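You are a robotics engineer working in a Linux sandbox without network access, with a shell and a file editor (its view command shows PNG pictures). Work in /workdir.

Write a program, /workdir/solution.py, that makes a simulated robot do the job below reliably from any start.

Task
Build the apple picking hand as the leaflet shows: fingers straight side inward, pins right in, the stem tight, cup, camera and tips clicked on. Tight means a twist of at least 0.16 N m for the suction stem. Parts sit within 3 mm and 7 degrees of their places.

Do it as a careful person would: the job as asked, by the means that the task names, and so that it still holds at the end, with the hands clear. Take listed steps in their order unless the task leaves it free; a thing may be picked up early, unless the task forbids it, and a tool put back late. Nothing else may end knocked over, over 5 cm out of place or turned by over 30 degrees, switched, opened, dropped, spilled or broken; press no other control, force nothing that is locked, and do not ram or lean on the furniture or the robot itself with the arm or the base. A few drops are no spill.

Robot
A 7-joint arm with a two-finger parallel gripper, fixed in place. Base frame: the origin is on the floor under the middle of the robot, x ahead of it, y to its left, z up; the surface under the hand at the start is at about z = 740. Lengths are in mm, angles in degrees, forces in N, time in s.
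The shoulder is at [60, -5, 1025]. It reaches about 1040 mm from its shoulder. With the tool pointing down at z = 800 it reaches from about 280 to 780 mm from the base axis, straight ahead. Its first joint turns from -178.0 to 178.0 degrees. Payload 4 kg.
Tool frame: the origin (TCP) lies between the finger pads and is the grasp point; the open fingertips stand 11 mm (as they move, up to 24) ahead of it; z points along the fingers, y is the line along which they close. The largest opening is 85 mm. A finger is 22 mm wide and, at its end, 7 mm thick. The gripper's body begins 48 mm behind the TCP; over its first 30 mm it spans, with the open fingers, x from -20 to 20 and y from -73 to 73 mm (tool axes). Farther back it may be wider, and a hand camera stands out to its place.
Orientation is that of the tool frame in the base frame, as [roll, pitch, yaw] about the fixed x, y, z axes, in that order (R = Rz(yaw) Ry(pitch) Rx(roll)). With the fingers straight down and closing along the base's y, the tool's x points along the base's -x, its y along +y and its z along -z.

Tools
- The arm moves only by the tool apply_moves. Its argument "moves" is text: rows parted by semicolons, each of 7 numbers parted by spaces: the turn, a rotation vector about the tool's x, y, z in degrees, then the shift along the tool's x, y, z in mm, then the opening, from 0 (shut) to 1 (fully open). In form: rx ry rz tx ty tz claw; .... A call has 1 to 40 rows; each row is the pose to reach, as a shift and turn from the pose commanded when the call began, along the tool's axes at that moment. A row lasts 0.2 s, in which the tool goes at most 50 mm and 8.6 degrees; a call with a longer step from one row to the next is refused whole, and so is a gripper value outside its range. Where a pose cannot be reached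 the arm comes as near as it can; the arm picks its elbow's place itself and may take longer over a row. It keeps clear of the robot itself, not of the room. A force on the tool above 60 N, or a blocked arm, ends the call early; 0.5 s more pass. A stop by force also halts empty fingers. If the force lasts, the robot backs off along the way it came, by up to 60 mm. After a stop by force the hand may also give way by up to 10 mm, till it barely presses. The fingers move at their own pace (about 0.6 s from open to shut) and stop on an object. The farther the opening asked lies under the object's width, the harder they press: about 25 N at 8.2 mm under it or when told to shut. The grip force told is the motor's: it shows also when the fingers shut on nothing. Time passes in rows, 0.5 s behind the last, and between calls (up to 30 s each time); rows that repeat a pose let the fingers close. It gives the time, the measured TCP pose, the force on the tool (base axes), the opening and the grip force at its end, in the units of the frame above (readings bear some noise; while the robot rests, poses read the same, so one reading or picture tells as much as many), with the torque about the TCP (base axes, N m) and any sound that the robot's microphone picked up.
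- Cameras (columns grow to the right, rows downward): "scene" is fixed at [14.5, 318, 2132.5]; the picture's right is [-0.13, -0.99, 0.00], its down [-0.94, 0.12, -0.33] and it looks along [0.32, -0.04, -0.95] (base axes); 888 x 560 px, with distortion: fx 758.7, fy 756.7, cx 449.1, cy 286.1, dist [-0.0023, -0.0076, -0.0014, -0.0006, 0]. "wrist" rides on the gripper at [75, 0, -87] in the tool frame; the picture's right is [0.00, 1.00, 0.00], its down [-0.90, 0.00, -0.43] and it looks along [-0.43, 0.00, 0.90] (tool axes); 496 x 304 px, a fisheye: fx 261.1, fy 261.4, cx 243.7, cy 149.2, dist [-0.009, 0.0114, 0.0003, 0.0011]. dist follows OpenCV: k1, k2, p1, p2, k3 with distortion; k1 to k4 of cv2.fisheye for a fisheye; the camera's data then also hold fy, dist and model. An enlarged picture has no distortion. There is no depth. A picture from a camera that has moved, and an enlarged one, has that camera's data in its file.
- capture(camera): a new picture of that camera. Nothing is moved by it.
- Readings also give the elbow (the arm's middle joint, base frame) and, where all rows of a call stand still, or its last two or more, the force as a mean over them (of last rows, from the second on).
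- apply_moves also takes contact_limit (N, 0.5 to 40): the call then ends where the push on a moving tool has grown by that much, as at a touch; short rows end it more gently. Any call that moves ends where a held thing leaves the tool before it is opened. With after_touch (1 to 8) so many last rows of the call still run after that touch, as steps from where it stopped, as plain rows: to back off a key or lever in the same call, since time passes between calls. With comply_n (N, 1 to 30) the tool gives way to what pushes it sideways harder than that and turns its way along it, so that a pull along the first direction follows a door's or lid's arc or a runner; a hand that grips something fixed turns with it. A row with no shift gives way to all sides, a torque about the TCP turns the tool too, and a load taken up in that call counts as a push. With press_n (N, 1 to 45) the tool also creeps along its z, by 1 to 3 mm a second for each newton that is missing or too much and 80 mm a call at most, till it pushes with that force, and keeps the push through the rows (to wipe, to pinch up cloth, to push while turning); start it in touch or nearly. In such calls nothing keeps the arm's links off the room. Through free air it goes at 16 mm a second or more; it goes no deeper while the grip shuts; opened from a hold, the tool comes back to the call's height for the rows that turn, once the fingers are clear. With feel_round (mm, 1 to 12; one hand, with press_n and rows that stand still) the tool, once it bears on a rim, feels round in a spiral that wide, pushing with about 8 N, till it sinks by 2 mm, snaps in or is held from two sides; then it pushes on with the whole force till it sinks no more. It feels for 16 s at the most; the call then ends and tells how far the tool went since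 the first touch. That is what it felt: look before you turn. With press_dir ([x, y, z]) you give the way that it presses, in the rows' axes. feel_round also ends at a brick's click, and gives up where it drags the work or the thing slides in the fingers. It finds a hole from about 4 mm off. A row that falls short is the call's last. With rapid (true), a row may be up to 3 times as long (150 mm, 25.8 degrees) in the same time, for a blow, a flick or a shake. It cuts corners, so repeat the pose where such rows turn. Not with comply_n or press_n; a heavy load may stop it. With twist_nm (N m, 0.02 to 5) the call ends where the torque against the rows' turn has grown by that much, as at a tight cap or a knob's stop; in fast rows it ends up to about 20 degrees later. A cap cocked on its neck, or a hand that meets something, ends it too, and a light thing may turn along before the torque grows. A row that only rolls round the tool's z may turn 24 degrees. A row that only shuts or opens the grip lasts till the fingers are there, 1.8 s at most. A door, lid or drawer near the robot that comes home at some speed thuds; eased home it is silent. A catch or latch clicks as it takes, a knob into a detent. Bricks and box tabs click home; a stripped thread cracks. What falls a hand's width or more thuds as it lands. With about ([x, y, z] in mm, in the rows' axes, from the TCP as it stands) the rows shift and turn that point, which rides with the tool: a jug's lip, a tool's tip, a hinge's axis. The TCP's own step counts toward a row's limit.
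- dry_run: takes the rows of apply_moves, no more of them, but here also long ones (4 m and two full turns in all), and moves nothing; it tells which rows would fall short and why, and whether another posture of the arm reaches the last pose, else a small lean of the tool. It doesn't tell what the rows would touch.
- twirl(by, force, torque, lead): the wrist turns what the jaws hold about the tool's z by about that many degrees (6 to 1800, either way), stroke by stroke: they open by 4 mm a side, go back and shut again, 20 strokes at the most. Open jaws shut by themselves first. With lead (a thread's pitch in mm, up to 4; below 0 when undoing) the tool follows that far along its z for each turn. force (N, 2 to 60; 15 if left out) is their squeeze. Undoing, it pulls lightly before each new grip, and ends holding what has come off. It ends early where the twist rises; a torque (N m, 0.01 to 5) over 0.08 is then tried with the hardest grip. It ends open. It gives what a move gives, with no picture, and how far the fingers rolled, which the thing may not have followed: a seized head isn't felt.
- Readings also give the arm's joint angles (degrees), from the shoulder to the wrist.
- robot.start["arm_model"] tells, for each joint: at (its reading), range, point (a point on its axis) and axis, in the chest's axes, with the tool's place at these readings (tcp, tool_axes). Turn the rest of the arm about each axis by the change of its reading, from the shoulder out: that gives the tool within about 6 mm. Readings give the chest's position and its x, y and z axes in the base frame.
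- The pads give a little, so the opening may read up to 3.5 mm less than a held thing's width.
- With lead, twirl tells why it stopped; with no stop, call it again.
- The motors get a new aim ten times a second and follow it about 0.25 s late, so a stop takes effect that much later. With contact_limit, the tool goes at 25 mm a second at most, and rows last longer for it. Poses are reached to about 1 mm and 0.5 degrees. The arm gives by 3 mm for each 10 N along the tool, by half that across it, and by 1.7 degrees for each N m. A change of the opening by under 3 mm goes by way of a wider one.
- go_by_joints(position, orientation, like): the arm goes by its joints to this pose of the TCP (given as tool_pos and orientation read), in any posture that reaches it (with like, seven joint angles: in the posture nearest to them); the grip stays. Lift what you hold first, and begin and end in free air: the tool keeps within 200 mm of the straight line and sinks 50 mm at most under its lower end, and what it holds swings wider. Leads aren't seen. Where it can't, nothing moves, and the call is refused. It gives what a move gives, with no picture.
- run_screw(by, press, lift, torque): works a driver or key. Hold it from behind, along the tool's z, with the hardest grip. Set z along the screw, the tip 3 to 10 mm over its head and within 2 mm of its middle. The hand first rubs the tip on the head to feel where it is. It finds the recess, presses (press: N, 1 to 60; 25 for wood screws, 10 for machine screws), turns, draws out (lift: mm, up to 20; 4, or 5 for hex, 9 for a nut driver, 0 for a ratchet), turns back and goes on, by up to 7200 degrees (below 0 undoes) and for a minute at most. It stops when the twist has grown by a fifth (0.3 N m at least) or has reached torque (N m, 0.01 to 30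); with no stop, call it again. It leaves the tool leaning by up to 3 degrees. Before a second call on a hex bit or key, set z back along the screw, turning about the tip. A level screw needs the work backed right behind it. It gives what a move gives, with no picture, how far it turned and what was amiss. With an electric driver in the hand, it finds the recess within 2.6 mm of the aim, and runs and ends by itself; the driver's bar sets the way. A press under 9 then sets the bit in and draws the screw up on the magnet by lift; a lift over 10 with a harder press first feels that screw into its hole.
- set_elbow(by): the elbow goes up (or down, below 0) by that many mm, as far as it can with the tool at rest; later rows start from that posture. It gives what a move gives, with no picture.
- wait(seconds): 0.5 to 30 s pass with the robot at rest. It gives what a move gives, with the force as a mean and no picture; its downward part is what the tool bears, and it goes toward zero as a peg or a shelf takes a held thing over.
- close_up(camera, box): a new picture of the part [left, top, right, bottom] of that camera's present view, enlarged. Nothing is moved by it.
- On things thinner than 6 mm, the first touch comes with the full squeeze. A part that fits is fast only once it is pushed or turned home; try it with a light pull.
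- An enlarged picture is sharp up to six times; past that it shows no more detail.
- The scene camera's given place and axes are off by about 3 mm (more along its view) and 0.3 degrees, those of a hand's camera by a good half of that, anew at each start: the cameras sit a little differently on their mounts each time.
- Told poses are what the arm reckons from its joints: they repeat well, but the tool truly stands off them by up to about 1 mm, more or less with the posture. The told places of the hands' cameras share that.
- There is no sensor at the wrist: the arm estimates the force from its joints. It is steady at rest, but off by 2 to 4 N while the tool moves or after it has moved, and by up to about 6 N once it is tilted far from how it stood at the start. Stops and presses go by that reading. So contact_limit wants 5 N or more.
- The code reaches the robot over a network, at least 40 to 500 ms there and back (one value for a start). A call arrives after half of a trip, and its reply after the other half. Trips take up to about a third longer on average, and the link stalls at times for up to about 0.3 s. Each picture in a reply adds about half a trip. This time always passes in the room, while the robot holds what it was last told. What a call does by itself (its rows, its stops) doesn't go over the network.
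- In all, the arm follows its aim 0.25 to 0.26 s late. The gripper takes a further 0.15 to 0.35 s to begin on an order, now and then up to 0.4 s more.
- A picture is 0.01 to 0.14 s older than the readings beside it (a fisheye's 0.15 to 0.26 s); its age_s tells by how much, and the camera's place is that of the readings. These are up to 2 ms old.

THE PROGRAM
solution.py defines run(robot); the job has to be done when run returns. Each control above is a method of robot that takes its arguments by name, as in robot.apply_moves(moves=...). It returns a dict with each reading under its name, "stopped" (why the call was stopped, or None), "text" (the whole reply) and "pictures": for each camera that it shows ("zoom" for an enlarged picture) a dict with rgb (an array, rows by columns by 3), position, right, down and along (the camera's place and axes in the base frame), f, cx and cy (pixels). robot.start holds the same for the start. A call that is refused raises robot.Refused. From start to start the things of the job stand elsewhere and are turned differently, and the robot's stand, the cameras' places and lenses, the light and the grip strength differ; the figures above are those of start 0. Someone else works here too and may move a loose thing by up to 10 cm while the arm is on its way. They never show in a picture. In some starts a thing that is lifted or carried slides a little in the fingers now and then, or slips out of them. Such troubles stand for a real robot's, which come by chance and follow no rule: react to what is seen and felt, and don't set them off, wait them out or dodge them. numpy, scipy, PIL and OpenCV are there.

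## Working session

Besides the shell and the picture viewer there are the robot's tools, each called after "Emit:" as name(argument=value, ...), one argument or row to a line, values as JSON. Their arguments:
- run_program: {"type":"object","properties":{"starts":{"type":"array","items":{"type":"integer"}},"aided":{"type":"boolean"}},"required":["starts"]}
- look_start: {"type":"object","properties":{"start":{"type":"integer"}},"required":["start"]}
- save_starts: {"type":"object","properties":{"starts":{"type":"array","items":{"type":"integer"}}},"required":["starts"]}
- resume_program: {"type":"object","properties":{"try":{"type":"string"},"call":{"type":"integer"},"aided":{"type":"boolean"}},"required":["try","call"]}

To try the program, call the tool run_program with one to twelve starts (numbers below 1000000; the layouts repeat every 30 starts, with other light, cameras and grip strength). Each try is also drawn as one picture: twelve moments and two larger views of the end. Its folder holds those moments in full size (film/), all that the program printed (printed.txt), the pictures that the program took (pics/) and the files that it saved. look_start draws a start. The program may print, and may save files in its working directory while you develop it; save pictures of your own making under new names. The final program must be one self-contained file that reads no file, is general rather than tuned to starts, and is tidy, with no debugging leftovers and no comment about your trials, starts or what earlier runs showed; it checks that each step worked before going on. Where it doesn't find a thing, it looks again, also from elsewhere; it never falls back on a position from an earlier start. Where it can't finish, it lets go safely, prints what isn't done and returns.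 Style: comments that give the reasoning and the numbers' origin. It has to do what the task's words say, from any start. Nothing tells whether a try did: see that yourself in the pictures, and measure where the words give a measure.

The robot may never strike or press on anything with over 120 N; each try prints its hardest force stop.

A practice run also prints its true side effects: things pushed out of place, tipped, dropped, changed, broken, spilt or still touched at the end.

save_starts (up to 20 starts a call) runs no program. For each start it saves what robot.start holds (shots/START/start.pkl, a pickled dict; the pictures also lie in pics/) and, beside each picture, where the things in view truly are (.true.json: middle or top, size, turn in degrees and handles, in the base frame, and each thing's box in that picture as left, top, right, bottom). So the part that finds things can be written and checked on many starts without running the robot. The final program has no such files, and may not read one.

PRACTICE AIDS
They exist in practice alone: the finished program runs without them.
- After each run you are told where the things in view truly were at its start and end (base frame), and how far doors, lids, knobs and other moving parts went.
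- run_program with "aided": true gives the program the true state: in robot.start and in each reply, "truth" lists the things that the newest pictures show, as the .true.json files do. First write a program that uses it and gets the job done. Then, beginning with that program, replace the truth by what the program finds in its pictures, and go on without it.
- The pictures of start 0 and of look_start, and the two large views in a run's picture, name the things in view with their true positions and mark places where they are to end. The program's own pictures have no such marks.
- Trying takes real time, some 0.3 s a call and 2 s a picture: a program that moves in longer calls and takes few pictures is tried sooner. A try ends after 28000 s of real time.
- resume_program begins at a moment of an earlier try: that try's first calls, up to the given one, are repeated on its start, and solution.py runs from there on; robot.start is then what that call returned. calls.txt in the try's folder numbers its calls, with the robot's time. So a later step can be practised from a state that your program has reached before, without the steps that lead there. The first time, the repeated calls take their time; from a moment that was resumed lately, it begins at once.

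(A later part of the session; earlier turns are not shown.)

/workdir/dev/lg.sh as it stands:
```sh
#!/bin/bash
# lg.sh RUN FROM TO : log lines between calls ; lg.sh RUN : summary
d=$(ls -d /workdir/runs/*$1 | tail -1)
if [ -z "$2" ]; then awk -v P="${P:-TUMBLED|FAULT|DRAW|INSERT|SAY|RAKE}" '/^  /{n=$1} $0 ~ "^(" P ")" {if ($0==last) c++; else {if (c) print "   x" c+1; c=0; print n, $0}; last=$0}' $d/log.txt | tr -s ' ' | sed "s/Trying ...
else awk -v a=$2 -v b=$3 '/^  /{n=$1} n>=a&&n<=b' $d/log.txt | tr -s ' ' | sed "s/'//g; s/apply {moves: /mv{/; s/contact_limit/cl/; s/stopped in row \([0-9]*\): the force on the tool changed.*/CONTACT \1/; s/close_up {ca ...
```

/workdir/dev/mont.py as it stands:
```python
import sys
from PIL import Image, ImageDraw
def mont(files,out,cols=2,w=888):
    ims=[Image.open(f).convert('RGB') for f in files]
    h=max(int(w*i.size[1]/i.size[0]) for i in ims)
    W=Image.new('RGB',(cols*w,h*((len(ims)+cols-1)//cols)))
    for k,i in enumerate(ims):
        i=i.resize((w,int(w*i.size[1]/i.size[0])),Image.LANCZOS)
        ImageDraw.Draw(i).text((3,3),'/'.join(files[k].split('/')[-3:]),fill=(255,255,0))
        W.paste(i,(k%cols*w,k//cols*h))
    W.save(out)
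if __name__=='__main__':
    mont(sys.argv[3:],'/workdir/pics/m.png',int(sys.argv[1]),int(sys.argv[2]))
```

Emit:
run_program(
  starts=[15,16,17,18,19,72,73,74,90,93,95,98],
)

```text
start 15: the program ran to its end; ended at 643 s after 298 calls; force stops 0; side effects: none; picture: runs/019_start15/film.png
truly, at the start (base frame, mm): picker finger middle [579.0, 467.0, 805.0], turned -92.0 degrees; locking pin middle [580.0, 118.0, 774.0], turned -89.0 degrees; picker finger middle [577.0, 417.0, 805.0], turned -92.0 degrees; locking pin middle [581.0, 68.0, 774.0], turned -89.0 degrees; picker finger middle [574.0, 367.0, 805.0], turned -92.0 degrees; locking pin middle [582.0, 18.0, 774.0], turned -89.0 degrees; air filter middle [375.0, 62.0, 753.0], turned -172.0 degrees; finger tip middle [501.0, 382.0, 752.0], turned 10.0 degrees; finger tip middle [359.0, 368.0, 752.0], turned -75.0 degrees; finger tip middle [508.0, 525.0, 752.0], turned 44.0 degrees; suction stem middle [452.0, 231.0, 758.0], turned 6.0 degrees; suction cup middle [476.0, 45.0, 759.0], turned 178.0 degrees; camera module middle [628.0, -175.0, 757.0], turned 180.0 degrees; camera holder middle [550.0, -120.0, 752.0], turned -90.0 degrees; pin holder middle [576.0, 68.0, 762.0], turned -89.0 degrees
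truly, at the end (base frame, mm): picker finger middle [576.0, 255.0, 845.0], turned 60.0 degrees; locking pin middle [577.0, 256.0, 802.0], turned 150.0 degrees; picker finger middle [497.0, 210.0, 845.0], turned -180.0 degrees; locking pin middle [577.0, 164.0, 802.0], turned 30.0 degrees; picker finger middle [576.0, 165.0, 845.0], turned -60.0 degrees; locking pin middle [497.0, 210.0, 802.0], turned -90.0 degrees; finger tip middle [573.0, 250.0, 899.0], turned 10.0 degrees; finger tip middle [573.0, 170.0, 899.0], turned -75.0 degrees; finger tip middle [504.0, 210.0, 899.0], turned 45.0 degrees; suction stem middle [550.0, 210.0, 835.0], turned 9.0 degrees; suction cup middle [550.0, 210.0, 861.0], turned 178.0 degrees; camera module middle [595.0, 210.0, 812.0], turned -90.0 degrees; pin holder middle [576.0, 68.0, 762.0], turned -89.0 degrees; finger holder middle [577.0, 423.0, 754.0], turned -92.0 degrees; leaflet middle [806.0, 290.0, 873.0], turned -83.0 degrees; camera holder middle [550.0, -120.0, 752.0], turned -90.0 degrees
[296] The hand is built.
[298] calls 298 sim 642.9 real 700

start 16: the program ran to its end; ended at 20 s after 14 calls; force stops 0; side effects: none; picture: runs/019_start16/film.png
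truly, at the start (base frame, mm): picker finger middle [647.0, 319.0, 805.0], turned -103.0 degrees; locking pin middle [662.0, -152.0, 774.0], turned -88.0 degrees; picker finger middle [636.0, 270.0, 805.0], turned -103.0 degrees; locking pin middle [663.0, -202.0, 774.0], turned -88.0 degrees; picker finger middle [625.0, 221.0, 805.0], turned -103.0 degrees; locking pin middle [665.0, -252.0, 774.0], turned -88.0 degrees; air filter middle [424.0, -338.0, 753.0], turned 176.0 degrees; finger tip middle [606.0, 89.0, 752.0], turned -5.0 degrees; finger tip middle [435.0, 169.0, 752.0], turned -168.0 degrees; finger tip middle [562.0, 139.0, 752.0], turned 3.0 degrees; suction stem middle [591.0, -106.0, 758.0], turned -172.0 degrees; suction cup middle [575.0, -233.0, 759.0], turned 16.0 degrees; camera module middle [698.0, -28.0, 757.0], turned -140.0 degrees; finger holder middle [638.0, 277.0, 754.0], turned -103.0 degrees; leaflet middle [862.0, 53.0, 873.0], turned -95.0 degrees
truly, at the end (base frame, mm): picker finger middle [647.0, 319.0, 805.0], turned -103.0 degrees; locking pin middle [662.0, -152.0, 774.0], turned -88.0 degrees; picker finger middle [636.0, 270.0, 805.0], turned -103.0 degrees; locking pin middle [663.0, -202.0, 774.0], turned -88.0 degrees; picker finger middle [625.0, 221.0, 805.0], turned -103.0 degrees; locking pin middle [665.0, -252.0, 774.0], turned -88.0 degrees; air filter middle [424.0, -338.0, 753.0], turned 176.0 degrees; finger tip middle [435.0, 169.0, 752.0], turned -168.0 degrees; finger tip middle [562.0, 139.0, 752.0], turned 3.0 degrees; suction stem middle [591.0, -106.0, 758.0], turned -172.0 degrees; suction cup middle [575.0, -233.0, 759.0], turned 16.0 degrees; camera module middle [698.0, -28.0, 757.0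], turned -140.0 degrees
[10] Gave up, since the arm fell short of its goal. Not done: air filter, suction stem, suction cup, camera, finger, pin, finger tip
[14] calls 14 sim 20.0 real 26

start 17: the program ran to its end; ended at 659 s after 300 calls; force stops 0; side effects: none; picture: runs/019_start17/film.png
truly, at the start (base frame, mm): picker finger middle [653.0, 350.0, 805.0], turned -96.0 degrees; locking pin middle [627.0, 48.0, 774.0], turned -86.0 degrees; picker finger middle [648.0, 300.0, 805.0], turned -96.0 degrees; locking pin middle [631.0, -2.0, 774.0], turned -86.0 degrees; picker finger middle [643.0, 250.0, 805.0], turned -96.0 degrees; locking pin middle [635.0, -52.0, 774.0], turned -86.0 degrees; air filter middle [528.0, 74.0, 753.0], turned 81.0 degrees; finger tip middle [479.0, 259.0, 752.0], turned -111.0 degrees; finger tip middle [558.0, 375.0, 752.0], turned -176.0 degrees; finger tip middle [481.0, 337.0, 752.0], turned 179.0 degrees; suction stem middle [553.0, -28.0, 758.0], turned 47.0 degrees; suction cup middle [482.0, -72.0, 759.0], turned 3.0 degrees; camera module middle [735.0, -139.0, 757.0], turned -94.0 degrees
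truly, at the end (base frame, mm): picker finger middle [626.0, 205.0, 845.0], turned 60.0 degrees; locking pin middle [547.0, 160.0, 802.0], turned -90.0 degrees; picker finger middle [547.0, 160.0, 845.0], turned 180.0 degrees; locking pin middle [627.0, 114.0, 802.0], turned 30.0 degrees; picker finger middle [626.0, 115.0, 845.0], turned -60.0 degrees; locking pin middle [627.0, 206.0, 802.0], turned 150.0 degrees; finger tip middle [554.0, 160.0, 899.0], turned -112.0 degrees; finger tip middle [623.0, 120.0, 899.0], turned -178.0 degrees; finger tip middle [623.0, 200.0, 899.0], turned 178.0 degrees; suction stem middle [600.0, 160.0, 835.0], turned 57.0 degrees; suction cup middle [600.0, 160.0, 861.0], turned 2.0 degrees; camera module middle [645.0, 160.0, 811.0], turned -90.0 degrees; pin holder middle [627.0, -2.0, 762.0], turned -86.0 degrees; leaflet middle [819.0, 234.0, 873.0], turned -91.0 degrees; finger holder middle [648.0, 307.0, 754.0], turned -96.0 degrees; camera holder middle [600.0, -170.0, 752.0], turned -90.0 degrees
[298] The hand is built.
[300] calls 300 sim 658.6 real 694

start 18: the program ran to its end; ended at 768 s after 310 calls; force stops 0; side effects: none; picture: runs/019_start18/film.png
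truly, at the start (base frame, mm): picker finger middle [610.0, 316.0, 805.0], turned -105.0 degrees; locking pin middle [628.0, -55.0, 774.0], turned -123.0 degrees; picker finger middle [597.0, 268.0, 805.0], turned -105.0 degrees; locking pin middle [601.0, -97.0, 774.0], turned -123.0 degrees; picker finger middle [585.0, 219.0, 805.0], turned -105.0 degrees; locking pin middle [573.0, -139.0, 774.0], turned -123.0 degrees; air filter middle [666.0, 85.0, 753.0], turned 40.0 degrees; finger tip middle [412.0, 126.0, 752.0], turned -129.0 degrees; finger tip middle [428.0, 257.0, 752.0], turned -86.0 degrees; finger tip middle [485.0, 318.0, 752.0], turned -117.0 degrees; suction stem middle [366.0, 62.0, 758.0], turned 5.0 degrees; suction cup middle [443.0, -243.0, 759.0], turned -22.0 degrees; camera module middle [496.0, -273.0, 757.0], turned -109.0 degrees; pin holder middle [597.0, -94.0, 762.0], turned -123.0 degrees; camera holder middle [550.0, -220.0, 752.0], turned -90.0 degrees
truly, at the end (base frame, mm): picker finger middle [577.0, 156.0, 845.0], turned 60.0 degrees; locking pin middle [576.0, 157.0, 802.0], turned 150.0 degrees; picker finger middle [497.0, 111.0, 845.0], turned -180.0 degrees; locking pin middle [577.0, 64.0, 802.0], turned 30.0 degrees; picker finger middle [576.0, 65.0, 845.0], turned -60.0 degrees; locking pin middle [497.0, 110.0, 802.0], turned -90.0 degrees; finger tip middle [573.0, 150.0, 899.0], turned -130.0 degrees; finger tip middle [573.0, 71.0, 899.0], turned -86.0 degrees; finger tip middle [504.0, 111.0, 899.0], turned -115.0 degrees; suction stem middle [550.0, 110.0, 835.0], turned 9.0 degrees; suction cup middle [550.0, 110.0, 861.0], turned -22.0 degrees; camera module middle [595.0, 111.0, 811.0], turned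 -90.0 degrees; finger holder middle [599.0, 274.0, 754.0], turned -105.0 degrees; pin holder middle [596.0, -94.0, 762.0], turned -123.0 degrees; leaflet middle [811.0, 194.0, 873.0], turned -85.0 degrees; camera holder middle [550.0, -220.0, 752.0], turned -90.0 degrees
[286] Trying again, since the jaws did not close on the finger tip.
[308] The hand is built.
[310] calls 310 sim 768.2 real 757

start 19: the program ran to its end; ended at 777 s after 324 calls; force stops 0; side effects: none; picture: runs/019_start19/film.png
truly, at the start (base frame, mm): picker finger middle [695.0, 335.0, 805.0], turned -97.0 degrees; locking pin middle [671.0, 19.0, 774.0], turned -67.0 degrees; picker finger middle [689.0, 285.0, 805.0], turned -97.0 degrees; locking pin middle [690.0, -27.0, 774.0], turned -67.0 degrees; picker finger middle [682.0, 236.0, 805.0], turned -97.0 degrees; locking pin middle [710.0, -73.0, 774.0], turned -67.0 degrees; air filter middle [547.0, 91.0, 753.0], turned -7.0 degrees; finger tip middle [410.0, 186.0, 752.0], turned -43.0 degrees; finger tip middle [433.0, 273.0, 752.0], turned 20.0 degrees; finger tip middle [642.0, 437.0, 752.0], turned 163.0 degrees; suction stem middle [537.0, 44.0, 758.0], turned -103.0 degrees; suction cup middle [479.0, -170.0, 759.0], turned 0.0 degrees; camera module middle [634.0, -238.0, 757.0], turned 114.0 degrees
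truly, at the end (base frame, mm): picker finger middle [626.0, 206.0, 845.0], turned 60.0 degrees; locking pin middle [547.0, 160.0, 802.0], turned -90.0 degrees; picker finger middle [547.0, 160.0, 845.0], turned 180.0 degrees; locking pin middle [626.0, 114.0, 802.0], turned 30.0 degrees; picker finger middle [626.0, 115.0, 845.0], turned -60.0 degrees; locking pin middle [627.0, 206.0, 802.0], turned 150.0 degrees; finger tip middle [554.0, 160.0, 899.0], turned -44.0 degrees; finger tip middle [623.0, 200.0, 899.0], turned 21.0 degrees; finger tip middle [623.0, 120.0, 899.0], turned 164.0 degrees; suction stem middle [600.0, 160.0, 835.0], turned -97.0 degrees; suction cup middle [600.0, 160.0, 861.0], turned 15.0 degrees; camera module middle [645.0, 161.0, 811.0], turned 90.0 degrees; pin holder middle [686.0, -29.0, 762.0], turned -67.0 degrees; finger holder middle [689.0, 292.0, 754.0], turned -97.0 degrees; leaflet middle [879.0, 279.0, 873.0], turned -93.0 degrees; camera holder middle [600.0, -170.0, 752.0], turned -90.0 degrees
[121] Trying again, since the finger did not go in.
[322] The hand is built.
[324] calls 324 sim 776.7 real 791

start 72: the program ran to its end; ended at 704 s after 342 calls; force stops 0; side effects: none; picture: runs/019_start72/film.png
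truly, at the start (base frame, mm): picker finger middle [715.0, 375.0, 805.0], turned -88.0 degrees; locking pin middle [655.0, -15.0, 774.0], turned -91.0 degrees; picker finger middle [717.0, 325.0, 805.0], turned -88.0 degrees; locking pin middle [654.0, -65.0, 774.0], turned -91.0 degrees; picker finger middle [719.0, 275.0, 805.0], turned -88.0 degrees; locking pin middle [653.0, -115.0, 774.0], turned -91.0 degrees; air filter middle [576.0, 200.0, 753.0], turned 108.0 degrees; finger tip middle [504.0, 136.0, 752.0], turned 164.0 degrees; finger tip middle [617.0, 305.0, 752.0], turned -175.0 degrees; finger tip middle [508.0, 300.0, 752.0], turned -105.0 degrees; suction stem middle [538.0, -8.0, 758.0], turned -28.0 degrees; suction cup middle [399.0, -104.0, 759.0], turned 54.0 degrees; camera module middle [644.0, -212.0, 748.0], turned -62.0 degrees
truly, at the end (base frame, mm): picker finger middle [597.0, 110.0, 845.0], turned -180.0 degrees; locking pin middle [597.0, 111.0, 802.0], turned -89.0 degrees; picker finger middle [676.0, 65.0, 845.0], turned -60.0 degrees; locking pin middle [676.0, 64.0, 802.0], turned 30.0 degrees; picker finger middle [676.0, 156.0, 845.0], turned 60.0 degrees; locking pin middle [677.0, 157.0, 802.0], turned 150.0 degrees; finger tip middle [673.0, 150.0, 899.0], turned 165.0 degrees; finger tip middle [604.0, 110.0, 899.0], turned -174.0 degrees; finger tip middle [673.0, 71.0, 899.0], turned -104.0 degrees; suction stem middle [650.0, 110.0, 835.0], turned -17.0 degrees; suction cup middle [650.0, 110.0, 861.0], turned 53.0 degrees; camera module middle [695.0, 110.0, 811.0], turned -90.0 degrees; pin holder middle [649.0, -64.0, 762.0], turned -91.0 degrees; leaflet middle [888.0, 179.0, 873.0], turned -91.0 degrees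; finger holder middle [717.0, 332.0, 754.0], turned -88.0 degrees; camera holder middle [719.0, -195.0, 752.0], turned -101.0 degrees
[340] The hand is built.
[342] calls 342 sim 704.3 real 750

start 73: the program ran to its end; ended at 736 s after 337 calls; force stops 0; side effects: none; picture: runs/019_start73/film.png
truly, at the start (base frame, mm): picker finger middle [661.0, 373.0, 805.0], turned -60.0 degrees; locking pin middle [698.0, 66.0, 774.0], turned -87.0 degrees; picker finger middle [685.0, 330.0, 805.0], turned -60.0 degrees; locking pin middle [701.0, 16.0, 774.0], turned -87.0 degrees; picker finger middle [710.0, 286.0, 805.0], turned -60.0 degrees; locking pin middle [704.0, -34.0, 774.0], turned -87.0 degrees; air filter middle [638.0, 87.0, 753.0], turned 72.0 degrees; finger tip middle [565.0, 216.0, 752.0], turned 99.0 degrees; finger tip middle [458.0, 179.0, 752.0], turned 77.0 degrees; finger tip middle [457.0, 248.0, 752.0], turned -13.0 degrees; suction stem middle [448.0, 48.0, 758.0], turned 56.0 degrees; suction cup middle [547.0, 27.0, 759.0], turned -96.0 degrees; camera module middle [613.0, -217.0, 757.0], turned 149.0 degrees; pin holder middle [696.0, 16.0, 762.0], turned -87.0 degrees; camera holder middle [650.0, -170.0, 752.0], turned -90.0 degrees
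truly, at the end (base frame, mm): picker finger middle [676.0, 206.0, 845.0], turned 60.0 degrees; locking pin middle [677.0, 114.0, 802.0], turned 27.0 degrees; picker finger middle [676.0, 115.0, 845.0], turned -59.0 degrees; locking pin middle [597.0, 161.0, 802.0], turned -90.0 degrees; picker finger middle [597.0, 160.0, 845.0], turned -180.0 degrees; locking pin middle [677.0, 207.0, 802.0], turned 152.0 degrees; finger tip middle [673.0, 200.0, 899.0], turned 99.0 degrees; finger tip middle [673.0, 121.0, 899.0], turned 78.0 degrees; finger tip middle [604.0, 160.0, 899.0], turned -12.0 degrees; suction stem middle [650.0, 160.0, 835.0], turned 49.0 degrees; suction cup middle [650.0, 160.0, 861.0], turned -97.0 degrees; camera module middle [695.0, 161.0, 811.0], turned -90.0 degrees; leaflet middle [898.0, 253.0, 873.0], turned -86.0 degrees; finger holder middle [682.0, 335.0, 754.0], turned -60.0 degrees; pin holder middle [696.0, 16.0, 762.0], turned -87.0 degrees
[335] The hand is built.
[337] calls 337 sim 735.7 real 802

start 74: the program ran to its end; ended at 3074 s after 1211 calls; force stops 0; side effects: none; picture: runs/019_start74/film.png
truly, at the start (base frame, mm): picker finger middle [697.0, 412.0, 805.0], turned -99.0 degrees; locking pin middle [595.0, 4.0, 774.0], turned -68.0 degrees; picker finger middle [689.0, 363.0, 805.0], turned -99.0 degrees; locking pin middle [613.0, -42.0, 774.0], turned -68.0 degrees; picker finger middle [681.0, 313.0, 805.0], turned -99.0 degrees; locking pin middle [632.0, -89.0, 774.0], turned -68.0 degrees; air filter middle [692.0, 36.0, 753.0], turned 173.0 degrees; finger tip middle [425.0, 219.0, 752.0], turned -6.0 degrees; finger tip middle [441.0, 271.0, 752.0], turned 7.0 degrees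; finger tip middle [415.0, 322.0, 752.0], turned 63.0 degrees; suction stem middle [481.0, -25.0, 758.0], turned 29.0 degrees; suction cup middle [482.0, -116.0, 759.0], turned 130.0 degrees; camera module middle [705.0, -33.0, 757.0], turned 106.0 degrees
truly, at the end (base frame, mm): picker finger middle [460.0, -164.0, 753.0], turned -116.0 degrees; locking pin middle [595.0, 4.0, 774.0], turned -68.0 degrees; picker finger middle [627.0, 155.0, 845.0], turned 60.0 degrees; locking pin middle [613.0, -42.0, 774.0], turned -68.0 degrees; picker finger middle [626.0, 65.0, 845.0], turned -60.0 degrees; locking pin middle [632.0, -89.0, 774.0], turned -68.0 degrees; finger tip middle [425.0, 219.0, 752.0], turned -6.0 degrees; finger tip middle [441.0, 271.0, 752.0], turned 7.0 degrees; finger tip middle [415.0, 322.0, 752.0], turned 63.0 degrees; suction stem middle [600.0, 110.0, 835.0], turned 35.0 degrees; suction cup middle [600.0, 110.0, 861.0], turned 130.0 degrees; camera module middle [645.0, 110.0, 811.0], turned 90.0 degrees; camera holder middle [600.0, -220.0, 752.0], turned -90.0 degrees; pin holder middle [609.0, -44.0, 762.0], turned -68.0 degrees
 Trying again, since the looks at the finger do not agree.
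[435] Trying again, since the looks at the finger do not agree.
[457] Trying again, since the looks at the finger do not agree.
[479] Trying again, since the looks at the finger do not agree.
[501] Trying again, since the looks at the finger do not agree.
[524] Trying again, since the looks at the finger do not agree.
[547] Trying again, since the looks at the finger do not agree.
[569] Trying again, since the looks at the finger do not agree.
[591] Trying again, since the looks at the finger do not agree.
[613] Trying again, since the looks at the finger do not agree.
[636] Trying again, since the looks at the finger do not agree.
[658] Trying again, since the looks at the finger do not agree.
[680] Trying again, since the looks at the finger do not agree.
[702] Trying again, since the looks at the finger do not agree.
[724] Trying again, since the looks at the finger do not agree.
[747] Trying again, since the looks at the finger do not agree.
[769] Trying again, since the looks at the finger do not agree.
[791] Trying again, since the looks at the finger do not agree.
[813] Trying again, since the looks at the finger do not agree.
[835] Trying again, since the looks at the finger do not agree.
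[857] Trying again, since the looks at the finger do not agree.
[879] Trying again, since the looks at the finger do not agree.
[901] Trying again, since the looks at the finger do not agree.
[923] Trying again, since the looks at the finger do not agree.
[945] Trying again, since the looks at the finger do not agree.
[967] Trying again, since the looks at the finger do not agree.
[989] Trying again, since the looks at the finger do not agree.
[1011] Trying again, since the looks at the finger do not agree.
[1033] Trying again, since the looks at the finger do not agree.
[1055] Trying again, since the looks at the finger do not agree.
[1077] Trying again, since the looks at the finger do not agree.
[1099] Trying again, since the looks at the finger do not agree.
[1121] Trying again, since the looks at the finger do not agree.
[1143] Trying again, since the looks at the finger do not agree.
[1165] Trying again, since the looks at the finger do not agree.
[1187] Trying again, since the looks at the finger do not agree.
[1209] Trying again, since the looks at the finger do not agree.
[1209] Gave up, since the finger could not be fitted. Not done: finger, pin, finger tip
[1211] calls 1211 sim 3073.5 real 2302

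start 90: the program ran to its end; ended at 706 s after 296 calls; force stops 0; side effects: none; picture: runs/019_start90/film.png
truly, at the start (base frame, mm): picker finger middle [519.0, 498.0, 805.0], turned -92.0 degrees; locking pin middle [586.0, 164.0, 774.0], turned -61.0 degrees; picker finger middle [517.0, 448.0, 805.0], turned -92.0 degrees; locking pin middle [610.0, 120.0, 774.0], turned -61.0 degrees; picker finger middle [515.0, 398.0, 805.0], turned -92.0 degrees; locking pin middle [634.0, 76.0, 774.0], turned -61.0 degrees; air filter middle [492.0, -91.0, 753.0], turned -81.0 degrees; finger tip middle [455.0, 357.0, 752.0], turned 74.0 degrees; finger tip middle [349.0, 472.0, 752.0], turned 50.0 degrees; finger tip middle [444.0, 593.0, 752.0], turned 154.0 degrees; suction stem middle [476.0, 182.0, 758.0], turned 55.0 degrees; suction cup middle [452.0, 13.0, 759.0], turned 34.0 degrees; camera module middle [615.0, -27.0, 757.0], turned 41.0 degrees; finger holder middle [518.0, 454.0, 754.0], turned -92.0 degrees; pin holder middle [606.0, 118.0, 762.0], turned -61.0 degrees
truly, at the end (base frame, mm): picker finger middle [576.0, 356.0, 845.0], turned 60.0 degrees; locking pin middle [497.0, 310.0, 802.0], turned -90.0 degrees; picker finger middle [497.0, 310.0, 845.0], turned -180.0 degrees; locking pin middle [576.0, 264.0, 802.0], turned 30.0 degrees; picker finger middle [576.0, 265.0, 845.0], turned -60.0 degrees; locking pin middle [577.0, 356.0, 802.0], turned 150.0 degrees; finger tip middle [573.0, 271.0, 899.0], turned 75.0 degrees; finger tip middle [573.0, 350.0, 899.0], turned 51.0 degrees; finger tip middle [504.0, 310.0, 899.0], turned 155.0 degrees; suction stem middle [550.0, 310.0, 835.0], turned 55.0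 degrees; suction cup middle [550.0, 310.0, 861.0], turned 34.0 degrees; camera module middle [595.0, 311.0, 811.0], turned 90.0 degrees; finger holder middle [518.0, 454.0, 754.0], turned -92.0 degrees; pin holder middle [606.0, 118.0, 762.0], turned -61.0 degrees; leaflet middle [794.0, 180.0, 873.0], turned -93.0 degrees; camera holder middle [550.0, -20.0, 752.0], turned -90.0 degrees
[294] The hand is built.
[296] calls 296 sim 706.4 real 711

start 93: the program ran to its end; ended at 759 s after 298 calls; force stops 0; side effects: none; picture: runs/019_start93/film.png
truly, at the start (base frame, mm): picker finger middle [576.0, 495.0, 805.0], turned -103.0 degrees; locking pin middle [586.0, 116.0, 774.0], turned -82.0 degrees; picker finger middle [564.0, 446.0, 805.0], turned -103.0 degrees; locking pin middle [593.0, 67.0, 774.0], turned -82.0 degrees; picker finger middle [553.0, 397.0, 805.0], turned -103.0 degrees; locking pin middle [600.0, 17.0, 774.0], turned -82.0 degrees; air filter middle [517.0, 344.0, 753.0], turned -1.0 degrees; finger tip middle [401.0, 291.0, 752.0], turned 78.0 degrees; finger tip middle [359.0, 350.0, 752.0], turned 110.0 degrees; finger tip middle [406.0, 389.0, 752.0], turned -84.0 degrees; suction stem middle [457.0, 104.0, 758.0], turned -34.0 degrees; suction cup middle [450.0, 30.0, 759.0], turned -99.0 degrees; camera module middle [685.0, -5.0, 757.0], turned -116.0 degrees; pin holder middle [588.0, 66.0, 762.0], turned -82.0 degrees
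truly, at the end (base frame, mm): picker finger middle [576.0, 256.0, 845.0], turned 60.0 degrees; locking pin middle [576.0, 164.0, 802.0], turned 30.0 degrees; picker finger middle [497.0, 210.0, 845.0], turned 180.0 degrees; locking pin middle [497.0, 211.0, 802.0], turned -90.0 degrees; picker finger middle [576.0, 165.0, 845.0], turned -60.0 degrees; locking pin middle [576.0, 257.0, 802.0], turned 150.0 degrees; finger tip middle [573.0, 250.0, 899.0], turned 79.0 degrees; finger tip middle [573.0, 170.0, 899.0], turned 110.0 degrees; finger tip middle [504.0, 210.0, 899.0], turned -83.0 degrees; suction stem middle [550.0, 210.0, 835.0], turned -35.0 degrees; suction cup middle [550.0, 210.0, 861.0], turned -98.0 degrees; camera module middle [595.0, 211.0, 811.0], turned -90.0 degrees; pin holder middle [588.0, 67.0, 762.0], turned -82.0 degrees; finger holder middle [566.0, 452.0, 754.0], turned -103.0 degrees; leaflet middle [817.0, 319.0, 873.0], turned -95.0 degrees; camera holder middle [550.0, -120.0, 752.0], turned -90.0 degrees
[296] The hand is built.
[298] calls 298 sim 759.1 real 767

start 95: the program ran to its end; ended at 700 s after 304 calls; force stops 0; side effects: none; picture: runs/019_start95/film.png
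truly, at the start (base frame, mm): picker finger middle [620.0, 375.0, 805.0], turned -75.0 degrees; locking pin middle [599.0, -28.0, 774.0], turned -67.0 degrees; picker finger middle [633.0, 327.0, 805.0], turned -75.0 degrees; locking pin middle [619.0, -73.0, 774.0], turned -67.0 degrees; picker finger middle [646.0, 278.0, 805.0], turned -75.0 degrees; locking pin middle [639.0, -119.0, 774.0], turned -67.0 degrees; air filter middle [469.0, 12.0, 753.0], turned 55.0 degrees; finger tip middle [519.0, 8.0, 752.0], turned 39.0 degrees; finger tip middle [546.0, 196.0, 752.0], turned -19.0 degrees; finger tip middle [513.0, 322.0, 752.0], turned 172.0 degrees; suction stem middle [358.0, 59.0, 758.0], turned 23.0 degrees; suction cup middle [443.0, -91.0, 759.0], turned -119.0 degrees; camera module middle [441.0, 84.0, 757.0], turned 105.0 degrees
truly, at the end (base frame, mm): picker finger middle [576.0, 156.0, 845.0], turned 60.0 degrees; locking pin middle [497.0, 110.0, 802.0], turned -90.0 degrees; picker finger middle [497.0, 110.0, 845.0], turned 180.0 degrees; locking pin middle [577.0, 64.0, 802.0], turned 30.0 degrees; picker finger middle [576.0, 65.0, 845.0], turned -60.0 degrees; locking pin middle [576.0, 156.0, 802.0], turned 150.0 degrees; finger tip middle [504.0, 110.0, 899.0], turned 39.0 degrees; finger tip middle [573.0, 150.0, 899.0], turned -37.0 degrees; finger tip middle [573.0, 71.0, 899.0], turned 177.0 degrees; suction stem middle [550.0, 110.0, 835.0], turned 24.0 degrees; suction cup middle [550.0, 110.0, 861.0], turned -118.0 degrees; camera module middle [595.0, 111.0, 812.0], turned -90.0 degrees; pin holder middle [615.0, -75.0, 762.0], turned -66.0 degrees; leaflet middle [819.0, 110.0, 873.0], turned -89.0 degrees; finger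 holder middle [631.0, 333.0, 754.0], turned -76.0 degrees; camera holder middle [550.0, -220.0, 752.0], turned -90.0 degrees
[302] The hand is built.
[304] calls 304 sim 699.7 real 723

start 98: the program ran to its end; ended at 814 s after 364 calls; force stops 0; side effects: none; picture: runs/019_start98/film.png
truly, at the start (base frame, mm): picker finger middle [831.0, -82.0, 805.0], turned -111.0 degrees; locking pin middle [571.0, -478.0, 774.0], turned -138.0 degrees; picker finger middle [812.0, -128.0, 805.0], turned -111.0 degrees; locking pin middle [534.0, -512.0, 774.0], turned -138.0 degrees; picker finger middle [794.0, -175.0, 805.0], turned -111.0 degrees; locking pin middle [497.0, -545.0, 774.0], turned -138.0 degrees; air filter middle [568.0, -229.0, 753.0], turned 177.0 degrees; finger tip middle [566.0, -171.0, 752.0], turned 106.0 degrees; finger tip middle [624.0, -62.0, 752.0], turned -45.0 degrees; finger tip middle [731.0, -201.0, 752.0], turned 171.0 degrees; suction stem middle [585.0, -382.0, 758.0], turned 81.0 degrees; suction cup middle [294.0, -339.0, 759.0], turned 64.0 degrees; camera module middle [478.0, -306.0, 757.0], turned 103.0 degrees
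truly, at the end (base frame, mm): picker finger middle [630.0, -327.0, 845.0], turned -105.0 degrees; locking pin middle [695.0, -262.0, 802.0], turned 91.0 degrees; picker finger middle [694.0, -262.0, 845.0], turned 15.0 degrees; locking pin middle [606.0, -238.0, 802.0], turned -136.0 degrees; picker finger middle [606.0, -239.0, 845.0], turned 135.0 degrees; locking pin middle [630.0, -328.0, 802.0], turned -16.0 degrees; finger tip middle [611.0, -243.0, 899.0], turned 105.0 degrees; finger tip middle [632.0, -320.0, 899.0], turned -43.0 degrees; finger tip middle [688.0, -264.0, 899.0], turned 156.0 degrees; suction stem middle [643.0, -276.0, 835.0], turned 84.0 degrees; suction cup middle [643.0, -276.0, 861.0], turned 63.0 degrees; camera module middle [675.0, -307.0, 811.0], turned 46.0 degrees; leaflet middle [885.0, -394.0, 873.0], turned -116.0 degrees; finger holder middle [815.0, -122.0, 754.0], turned -111.0 degrees; pin holder middle [633.0, -501.0, 762.0], turned 151.0 degrees
[261] Trying again, since the arm stopped in row 6: the held thing left the tool.
[362] The hand is built.
[364] calls 364 sim 813.7 real 856
```

```bash
cd /workdir/dev; cat /workdir/runs/019_start16/log.txt | tr -s ' ' | cut -c1-220; P="FAULT|SAY|RAKE|PLAN|PUT|TUMB|INSERT" ./lg.sh 019_start74 | grep finger | head -42
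```

```text
 1 apply {'moves': 2} t 1.0 [484.4, 82.0, 1080.1] F [0.3, 0.7, 0.9] w 85.2/0 q [-26 27 -60 79 23 87 148] 
 2 go_by {} t 4.4 [472.1, 80.3, 1079.8] F [1.1, 0.1, -0.3] w 85.2/0 q [ 10 15 -2 83 0 82 120] 
 3 close_up {'camera': 'scene', 'box': [0, 0, 888, 560]}
 4 close_up {'camera': 'scene', 'box': [0, 0, 532, 335]}
 5 close_up {'camera': 'scene', 'box': [35, 0, 424, 245]}
UPDATE | n 2
 6 apply {'moves': 20} t 13.0 [-82.4, 281.9, 1061.8] F [0.7, 0.8, 0.2] w 85.2/0 q [ 47 18 -89 101 19 80 98] 
 7 apply {'moves': 5} t 15.5 [-133.1, 234.8, 1059.7] F [0.9, 0.3, -0.2] w 85.2/0 q [ 66 40 -110 103 37 93 70] 
 8 apply {'moves': 2} t 16.5 [-133.0, 235.2, 1080.0] F [0.7, 0.6, -2.5] w 85.2/0 q [ 67 41 -113 100 37 97 69] 
9 REFUSED go_by_joints it found no way there; nothing moved
 10 apply {'moves': 3} t 17.3 [-132.8, 235.3, 1079.9] F [0.5, 0.6, -2.2] w 85.2/0 q [ 67 41 -113 100 37 97 69] 
SAY Gave up, since the arm fell short of its goal. Not done: air filter, suction stem, suction cup, camera, finger, pin, finger tip
 11 apply {'moves': 5} t 18.1 [-132.5, 235.0, 1075.2] F [1.7, 1.2, -0.6] w 85.2/0 q [ 67 41 -112 100 38 96 69] 
 12 apply {'moves': 2} t 19.1 [-132.9, 235.1, 1079.7] F [1.0, 0.5, -0.2] w 85.2/0 q [ 67 41 -113 100 37 97 69] 
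13 REFUSED go_by_joints it found no way there; nothing moved
 14 apply {'moves': 5} t 20.0 [-132.8, 234.9, 1076.6] F [1.5, 0.3, 0.2] w 85.2/0 q [ 67 41 -112 100 37 96 69] 
SAY calls 14 sim 20.0 real 26
100 PLAN finger [683.07 320.11 751.06 0.03 0.02 -99.34] tilt 12 roll 53 cost 0.0 0.5 open 34.4 hold [-14.38 0. 92.24 0. 168. 0. ] 
103 PLAN finger [682.76 320.06 751.04 0.02 0.01 -98.83] tilt 12 roll 54 cost 0.0 0.2 open 34.4 hold [-14.38 0. 92.24 0. 168. 0. ] 
107 PUT finger tilt 11 roll 113 at [626.06 66.19 883.73] open 34.4 palm
109 PUT finger tilt 12 roll 113 at [626.93 64.52 883.79] open 34.4 palm
114 INSERT finger 1.91 []
120 PLAN finger [691.13 368.78 751.05 -0.17 0.03 -99.21] tilt 17 roll 50 cost 0.0 0.7 open 34.4 hold [-21.58 0. 90.4 0. 162. 0. ] 
123 PLAN finger [690.98 368.93 751.01 -0.01 -0. -99.63] tilt 17 roll 50 cost 0.0 0.4 open 34.4 hold [-21.58 0. 90.4 0. 162. 0. ] t
127 PUT finger tilt 18 roll -12 at [547.93 109.68 882.93] open 34.4 palm
130 PUT finger tilt 18 roll -12 at [547.59 110.27 883.01] open 34.4 palm
135 INSERT finger 0.99 []
142 PLAN finger [699.74 418.83 751.07 0.04 0.04 -99.12] tilt 18 roll -131 cost 0.3 3.1 open 34.4 hold [ 21.58 0. 90.4 177.78 -0. -
146 PLAN finger [700.13 418.72 751.03 0.01 -0.01 -98.81] tilt 18 roll -131 cost 0.3 2.7 open 34.4 hold [ 21.58 0. 90.4 177.78 -0. 
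150 PUT finger tilt 18 roll 44 at [627.05 155.99 883.65] open 34.4 palm
152 SAY the finger slipped out of the fingers.
157 RAKE finger [754. 291. 753.] tilt 25 roll 0 [ -0. -30. 0.]
167 RAKE finger [751. 263. 753.] tilt 25 roll 0 [ -0. -30. 0.]
177 PLAN finger [719.84 279.58 745.47 92.59 -49.3 93.23] tilt 30 roll 101 cost 6.1 3.1 open 34 hold [ 18.26 -0. 14.24 -90. -0. 155
180 PLAN finger [720.4 279.59 746.05 92.94 -50.2 92.97] tilt 30 roll 100 cost 4.6 2.5 open 34 hold [ 15.92 -0. 14.24 -90. -0. 155.
185 SAY the jaws did not close on the finger.
190 PLAN finger [720.18 279.46 745.52 92.53 -49.71 93.32] tilt 30 roll 101 cost 6.1 2.8 open 34 hold [ 18.26 -0. 14.24 -90. -0. 15
193 PLAN finger [719.74 279.92 746.1 93.09 -50.05 93.12] tilt 30 roll 101 cost 4.6 2.4 open 34 hold [ 15.92 -0. 14.24 -90. -0. 155
198 SAY the jaws did not close on the finger.
203 PLAN finger [720.18 279.08 745.39 92.37 -49.66 93.36] tilt 30 roll 101 cost 6.1 2.8 open 34 hold [ 18.26 -0. 14.24 -90. -0. 15
203 RAKE finger [749. 235. 753.] tilt 25 roll 0 [-15. -26. 0.]
213 PLAN finger [720.18 278.83 745.52 92.19 -49.85 92.76] tilt 30 roll 100 cost 6.1 3.3 open 34 hold [ 18.26 -0. 14.24 -90. -0. 15
217 PLAN finger [720.3 278.4 745.77 92.13 -50.32 92.71] tilt 30 roll 100 cost 6.1 2.7 open 34 hold [ 18.26 -0. 14.24 -90. -0. 155.
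222 SAY the jaws did not close on the finger.
227 PLAN finger [719.49 277.88 745.46 92.22 -49.91 93.08] tilt 30 roll 100 cost 6.1 2.7 open 34 hold [ 18.26 -0. 14.24 -90. -0. 15
230 PLAN finger [719.59 278.72 745.73 92.48 -50.15 93.04] tilt 30 roll 100 cost 6.1 2.4 open 34 hold [ 18.26 -0. 14.24 -90. -0. 15
235 SAY the jaws did not close on the finger.
240 PLAN finger [719.56 277.73 745.55 92.36 -49.94 93.14] tilt 30 roll 100 cost 6.1 2.6 open 34 hold [ 18.26 -0. 14.24 -90. -0. 15
240 RAKE finger [748. 233. 753.] tilt 25 roll 0 [-15. -26. 0.]
250 PLAN finger [720.48 278.01 745.56 92.13 -49.92 92.55] tilt 30 roll 100 cost 6.1 3.4 open 34 hold [ 18.26 -0. 14.24 -90. -0. 15
254 PLAN finger [721.1 277.41 745.76 91.93 -50.48 92.63] tilt 30 roll 100 cost 6.1 2.8 open 34 hold [ 18.26 -0. 14.24 -90. -0. 155
259 SAY the jaws did not close on the finger.
264 PLAN finger [721.42 277.59 745.48 91.69 -50.51 92.59] tilt 30 roll 100 cost 6.1 3.2 open 34 hold [ 18.26 -0. 14.24 -90. -0. 15
267 PLAN finger [720.26 278.18 745.73 91.93 -50.63 92.42] tilt 30 roll 100 cost 6.1 2.8 open 34 hold [ 18.26 -0. 14.24 -90. -0. 15
272 SAY the jaws did not close on the finger.
277 PLAN finger [720.46 277.34 745.48 92.04 -50.13 92.88] tilt 30 roll 100 cost 6.1 2.9 open 34 hold [ 18.26 -0. 14.24 -90. -0. 15
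277 RAKE finger [749. 233. 753.] tilt 25 roll 0 [-15. -26. 0.]
287 PLAN finger [706.02 256.74 745.36 93.94 -47.73 94.75] tilt 0 roll 104 cost 6.1 1.7 open 34 hold [ 12. -0. 21.24 -127.28 -0. 12
291 PLAN finger [706.66 256.25 745.62 93.99 -48.37 94.66] tilt 0 roll 104 cost 6.1 1.1 open 34 hold [ 12. -0. 21.24 -127.28 -0. 12
```

View /workdir/runs/019_start16/film.png

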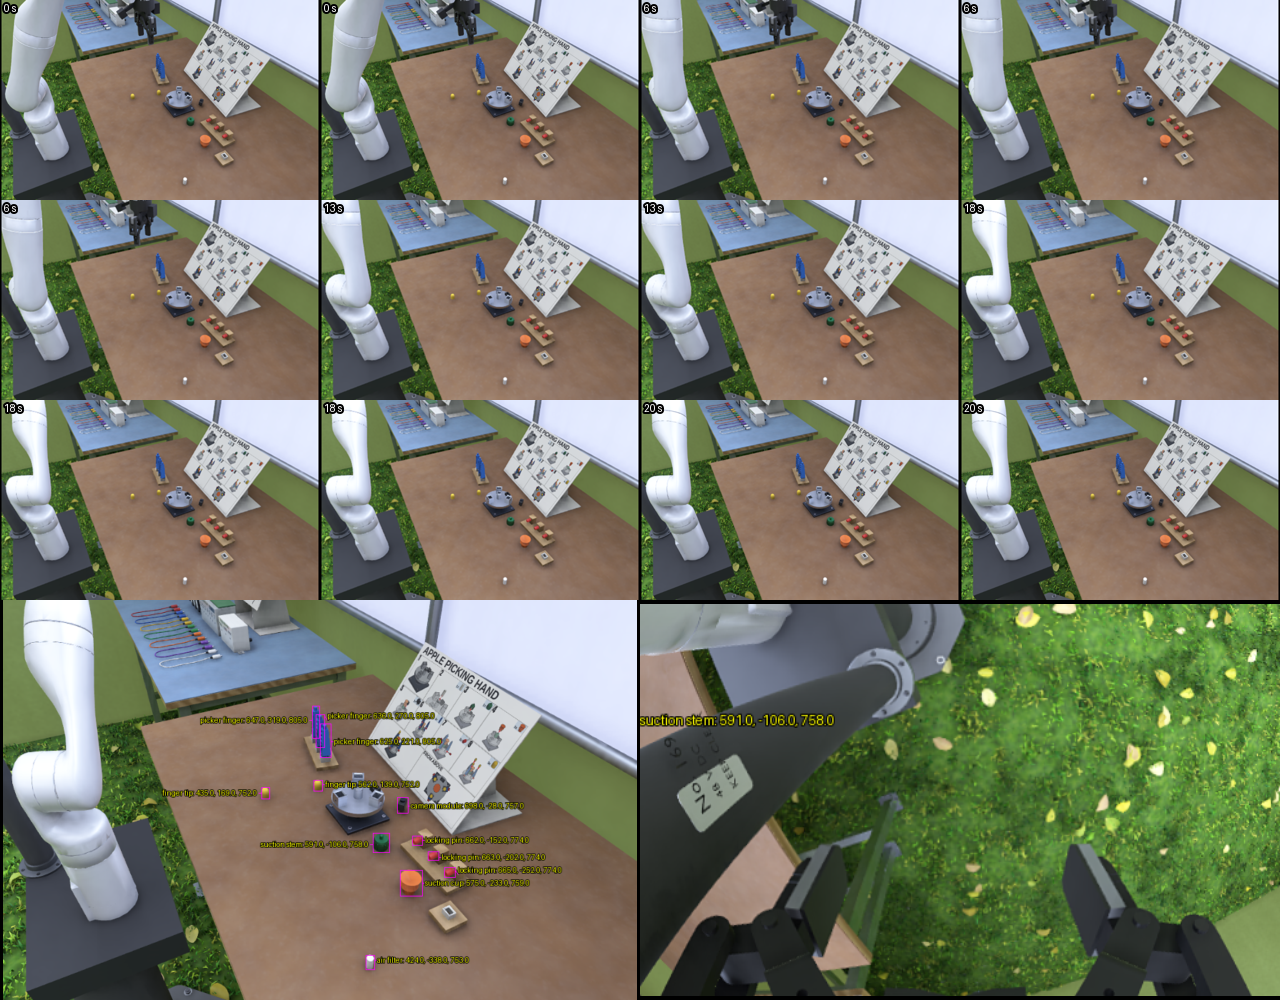

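```bash
cd /workdir/dev; ls /workdir/runs/019_start16 /workdir/runs/019_start16/pics | head -30; python3 mont.py 2 800 /workdir/runs/019_start16/pics/003_zoom.png /workdir/runs/019_start16/v005_look.jpg; ls /workdir/shots | tr '\n' ' '; ls *.py
```

```text
/workdir/runs/019_start16:
calls.txt
film
film.png
log.txt
pics
printed.txt
rec.pkl
solution.py
v005_look.jpg

/workdir/runs/019_start16/pics:
000_scene.json
000_scene.png
000_wrist.json
000_wrist.png
003_zoom.json
003_zoom.png
004_zoom.json
004_zoom.png
006_zoom.json
006_zoom.png
0 1 10 11 12 13 14 2 3 4 5 6 7 8 9 base.py
col.py
crop.py
dimfit.py
e1.py
e2.py
e3.py
e4.py
e5.py
e6.py
ed.py
f1.py
f2.py
f3.py
geom_old.py
lib.py
mont.py
rect.py
replay.py
show.py
stats.py
t.py
t10.py
t11.py
t12.py
t13.py
t5.py
t6.py
t7.py
t8.py
t9.py
tail.py
th.py
tn.py
tp.py
ts.py
tt.py
worst.py
x_drop.py
x_pin.py
x_pin2.py
```

View /workdir/pics/m.png

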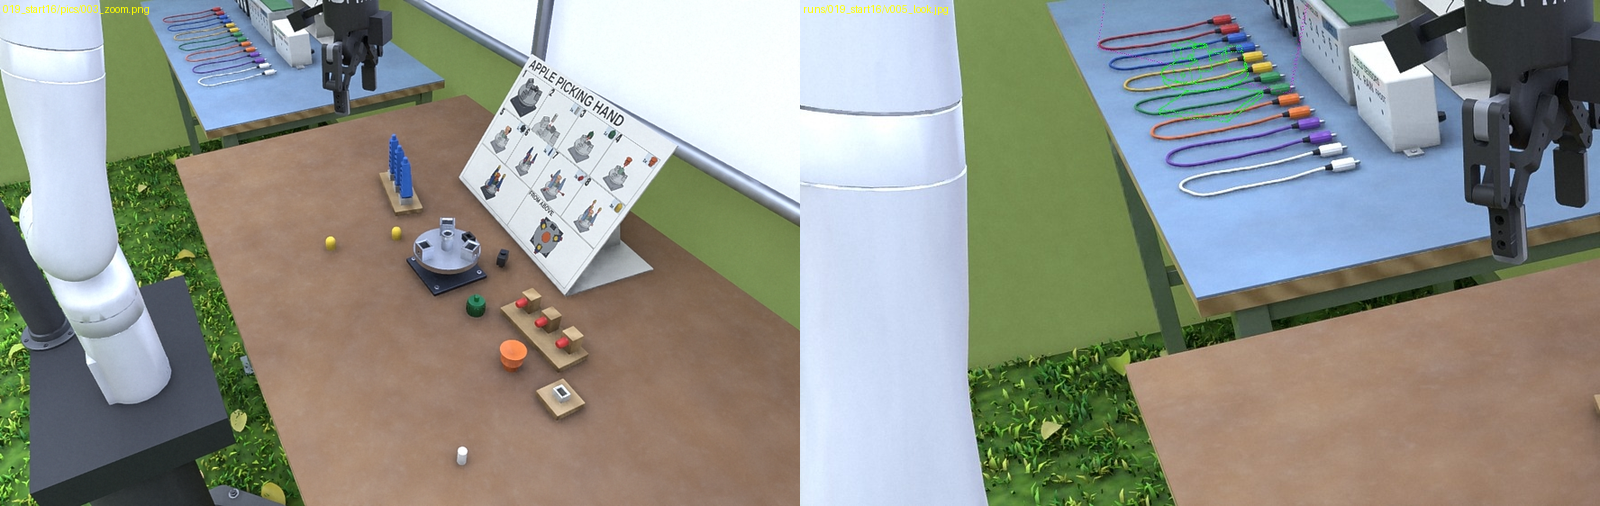

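Emit:
save_starts(
  starts=[15,16,17,18,19,45,46,47,48,49,76,106,136,166,75,77,78,79,105,107],
)

```text
shots/15: start.pkl, pics/000_scene.true.json, pics/000_wrist.true.json
shots/16: start.pkl, pics/000_scene.true.json, pics/000_wrist.true.json
shots/17: start.pkl, pics/000_scene.true.json, pics/000_wrist.true.json
shots/18: start.pkl, pics/000_scene.true.json, pics/000_wrist.true.json
shots/19: start.pkl, pics/000_scene.true.json, pics/000_wrist.true.json
shots/45: start.pkl, pics/000_scene.true.json, pics/000_wrist.true.json
shots/46: start.pkl, pics/000_scene.true.json, pics/000_wrist.true.json
shots/47: start.pkl, pics/000_scene.true.json, pics/000_wrist.true.json
shots/48: start.pkl, pics/000_scene.true.json, pics/000_wrist.true.json
shots/49: start.pkl, pics/000_scene.true.json, pics/000_wrist.true.json
shots/76: start.pkl, pics/000_scene.true.json, pics/000_wrist.true.json
shots/106: start.pkl, pics/000_scene.true.json, pics/000_wrist.true.json
shots/136: start.pkl, pics/000_scene.true.json, pics/000_wrist.true.json
shots/166: start.pkl, pics/000_scene.true.json, pics/000_wrist.true.json
shots/75: start.pkl, pics/000_scene.true.json, pics/000_wrist.true.json
shots/77: start.pkl, pics/000_scene.true.json, pics/000_wrist.true.json
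shots/78: start.pkl, pics/000_scene.true.json, pics/000_wrist.true.json
shots/79: start.pkl, pics/000_scene.true.json, pics/000_wrist.true.json
shots/105: start.pkl, pics/000_scene.true.json, pics/000_wrist.true.json
shots/107: start.pkl, pics/000_scene.true.json, pics/000_wrist.true.json
```

Emit:
save_starts(
  starts=[120,121,122,123,124,125,126,127,128,129,130,131,132,133,134,150,151,152,153,154],
)

```text
shots/120: start.pkl, pics/000_scene.true.json, pics/000_wrist.true.json
shots/121: start.pkl, pics/000_scene.true.json, pics/000_wrist.true.json
shots/122: start.pkl, pics/000_scene.true.json, pics/000_wrist.true.json
shots/123: start.pkl, pics/000_scene.true.json, pics/000_wrist.true.json
shots/124: start.pkl, pics/000_scene.true.json, pics/000_wrist.true.json
shots/125: start.pkl, pics/000_scene.true.json, pics/000_wrist.true.json
shots/126: start.pkl, pics/000_scene.true.json, pics/000_wrist.true.json
shots/127: start.pkl, pics/000_scene.true.json, pics/000_wrist.true.json
shots/128: start.pkl, pics/000_scene.true.json, pics/000_wrist.true.json
shots/129: start.pkl, pics/000_scene.true.json, pics/000_wrist.true.json
shots/130: start.pkl, pics/000_scene.true.json, pics/000_wrist.true.json
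shots/131: start.pkl, pics/000_scene.true.json, pics/000_wrist.true.json
shots/132: start.pkl, pics/000_scene.true.json, pics/000_wrist.true.json
shots/133: start.pkl, pics/000_scene.true.json, pics/000_wrist.true.json
shots/134: start.pkl, pics/000_scene.true.json, pics/000_wrist.true.json
shots/150: start.pkl, pics/000_scene.true.json, pics/000_wrist.true.json
shots/151: start.pkl, pics/000_scene.true.json, pics/000_wrist.true.json
shots/152: start.pkl, pics/000_scene.true.json, pics/000_wrist.true.json
shots/153: start.pkl, pics/000_scene.true.json, pics/000_wrist.true.json
shots/154: start.pkl, pics/000_scene.true.json, pics/000_wrist.true.json
```

Emit:
save_starts(
  starts=[155,156,157,158,159,160,161,162,163,164,180,181,182,183,184,185,186,187,188,189],
)

```text
shots/155: start.pkl, pics/000_scene.true.json, pics/000_wrist.true.json
shots/156: start.pkl, pics/000_scene.true.json, pics/000_wrist.true.json
shots/157: start.pkl, pics/000_scene.true.json, pics/000_wrist.true.json
shots/158: start.pkl, pics/000_scene.true.json, pics/000_wrist.true.json
shots/159: start.pkl, pics/000_scene.true.json, pics/000_wrist.true.json
shots/160: start.pkl, pics/000_scene.true.json, pics/000_wrist.true.json
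shots/161: start.pkl, pics/000_scene.true.json, pics/000_wrist.true.json
shots/162: start.pkl, pics/000_scene.true.json, pics/000_wrist.true.json
shots/163: start.pkl, pics/000_scene.true.json, pics/000_wrist.true.json
shots/164: start.pkl, pics/000_scene.true.json, pics/000_wrist.true.json
shots/180: start.pkl, pics/000_scene.true.json, pics/000_wrist.true.json
shots/181: start.pkl, pics/000_scene.true.json, pics/000_wrist.true.json
shots/182: start.pkl, pics/000_scene.true.json, pics/000_wrist.true.json
shots/183: start.pkl, pics/000_scene.true.json, pics/000_wrist.true.json
shots/184: start.pkl, pics/000_scene.true.json, pics/000_wrist.true.json
shots/185: start.pkl, pics/000_scene.true.json, pics/000_wrist.true.json
shots/186: start.pkl, pics/000_scene.true.json, pics/000_wrist.true.json
shots/187: start.pkl, pics/000_scene.true.json, pics/000_wrist.true.json
shots/188: start.pkl, pics/000_scene.true.json, pics/000_wrist.true.json
shots/189: start.pkl, pics/000_scene.true.json, pics/000_wrist.true.json
```

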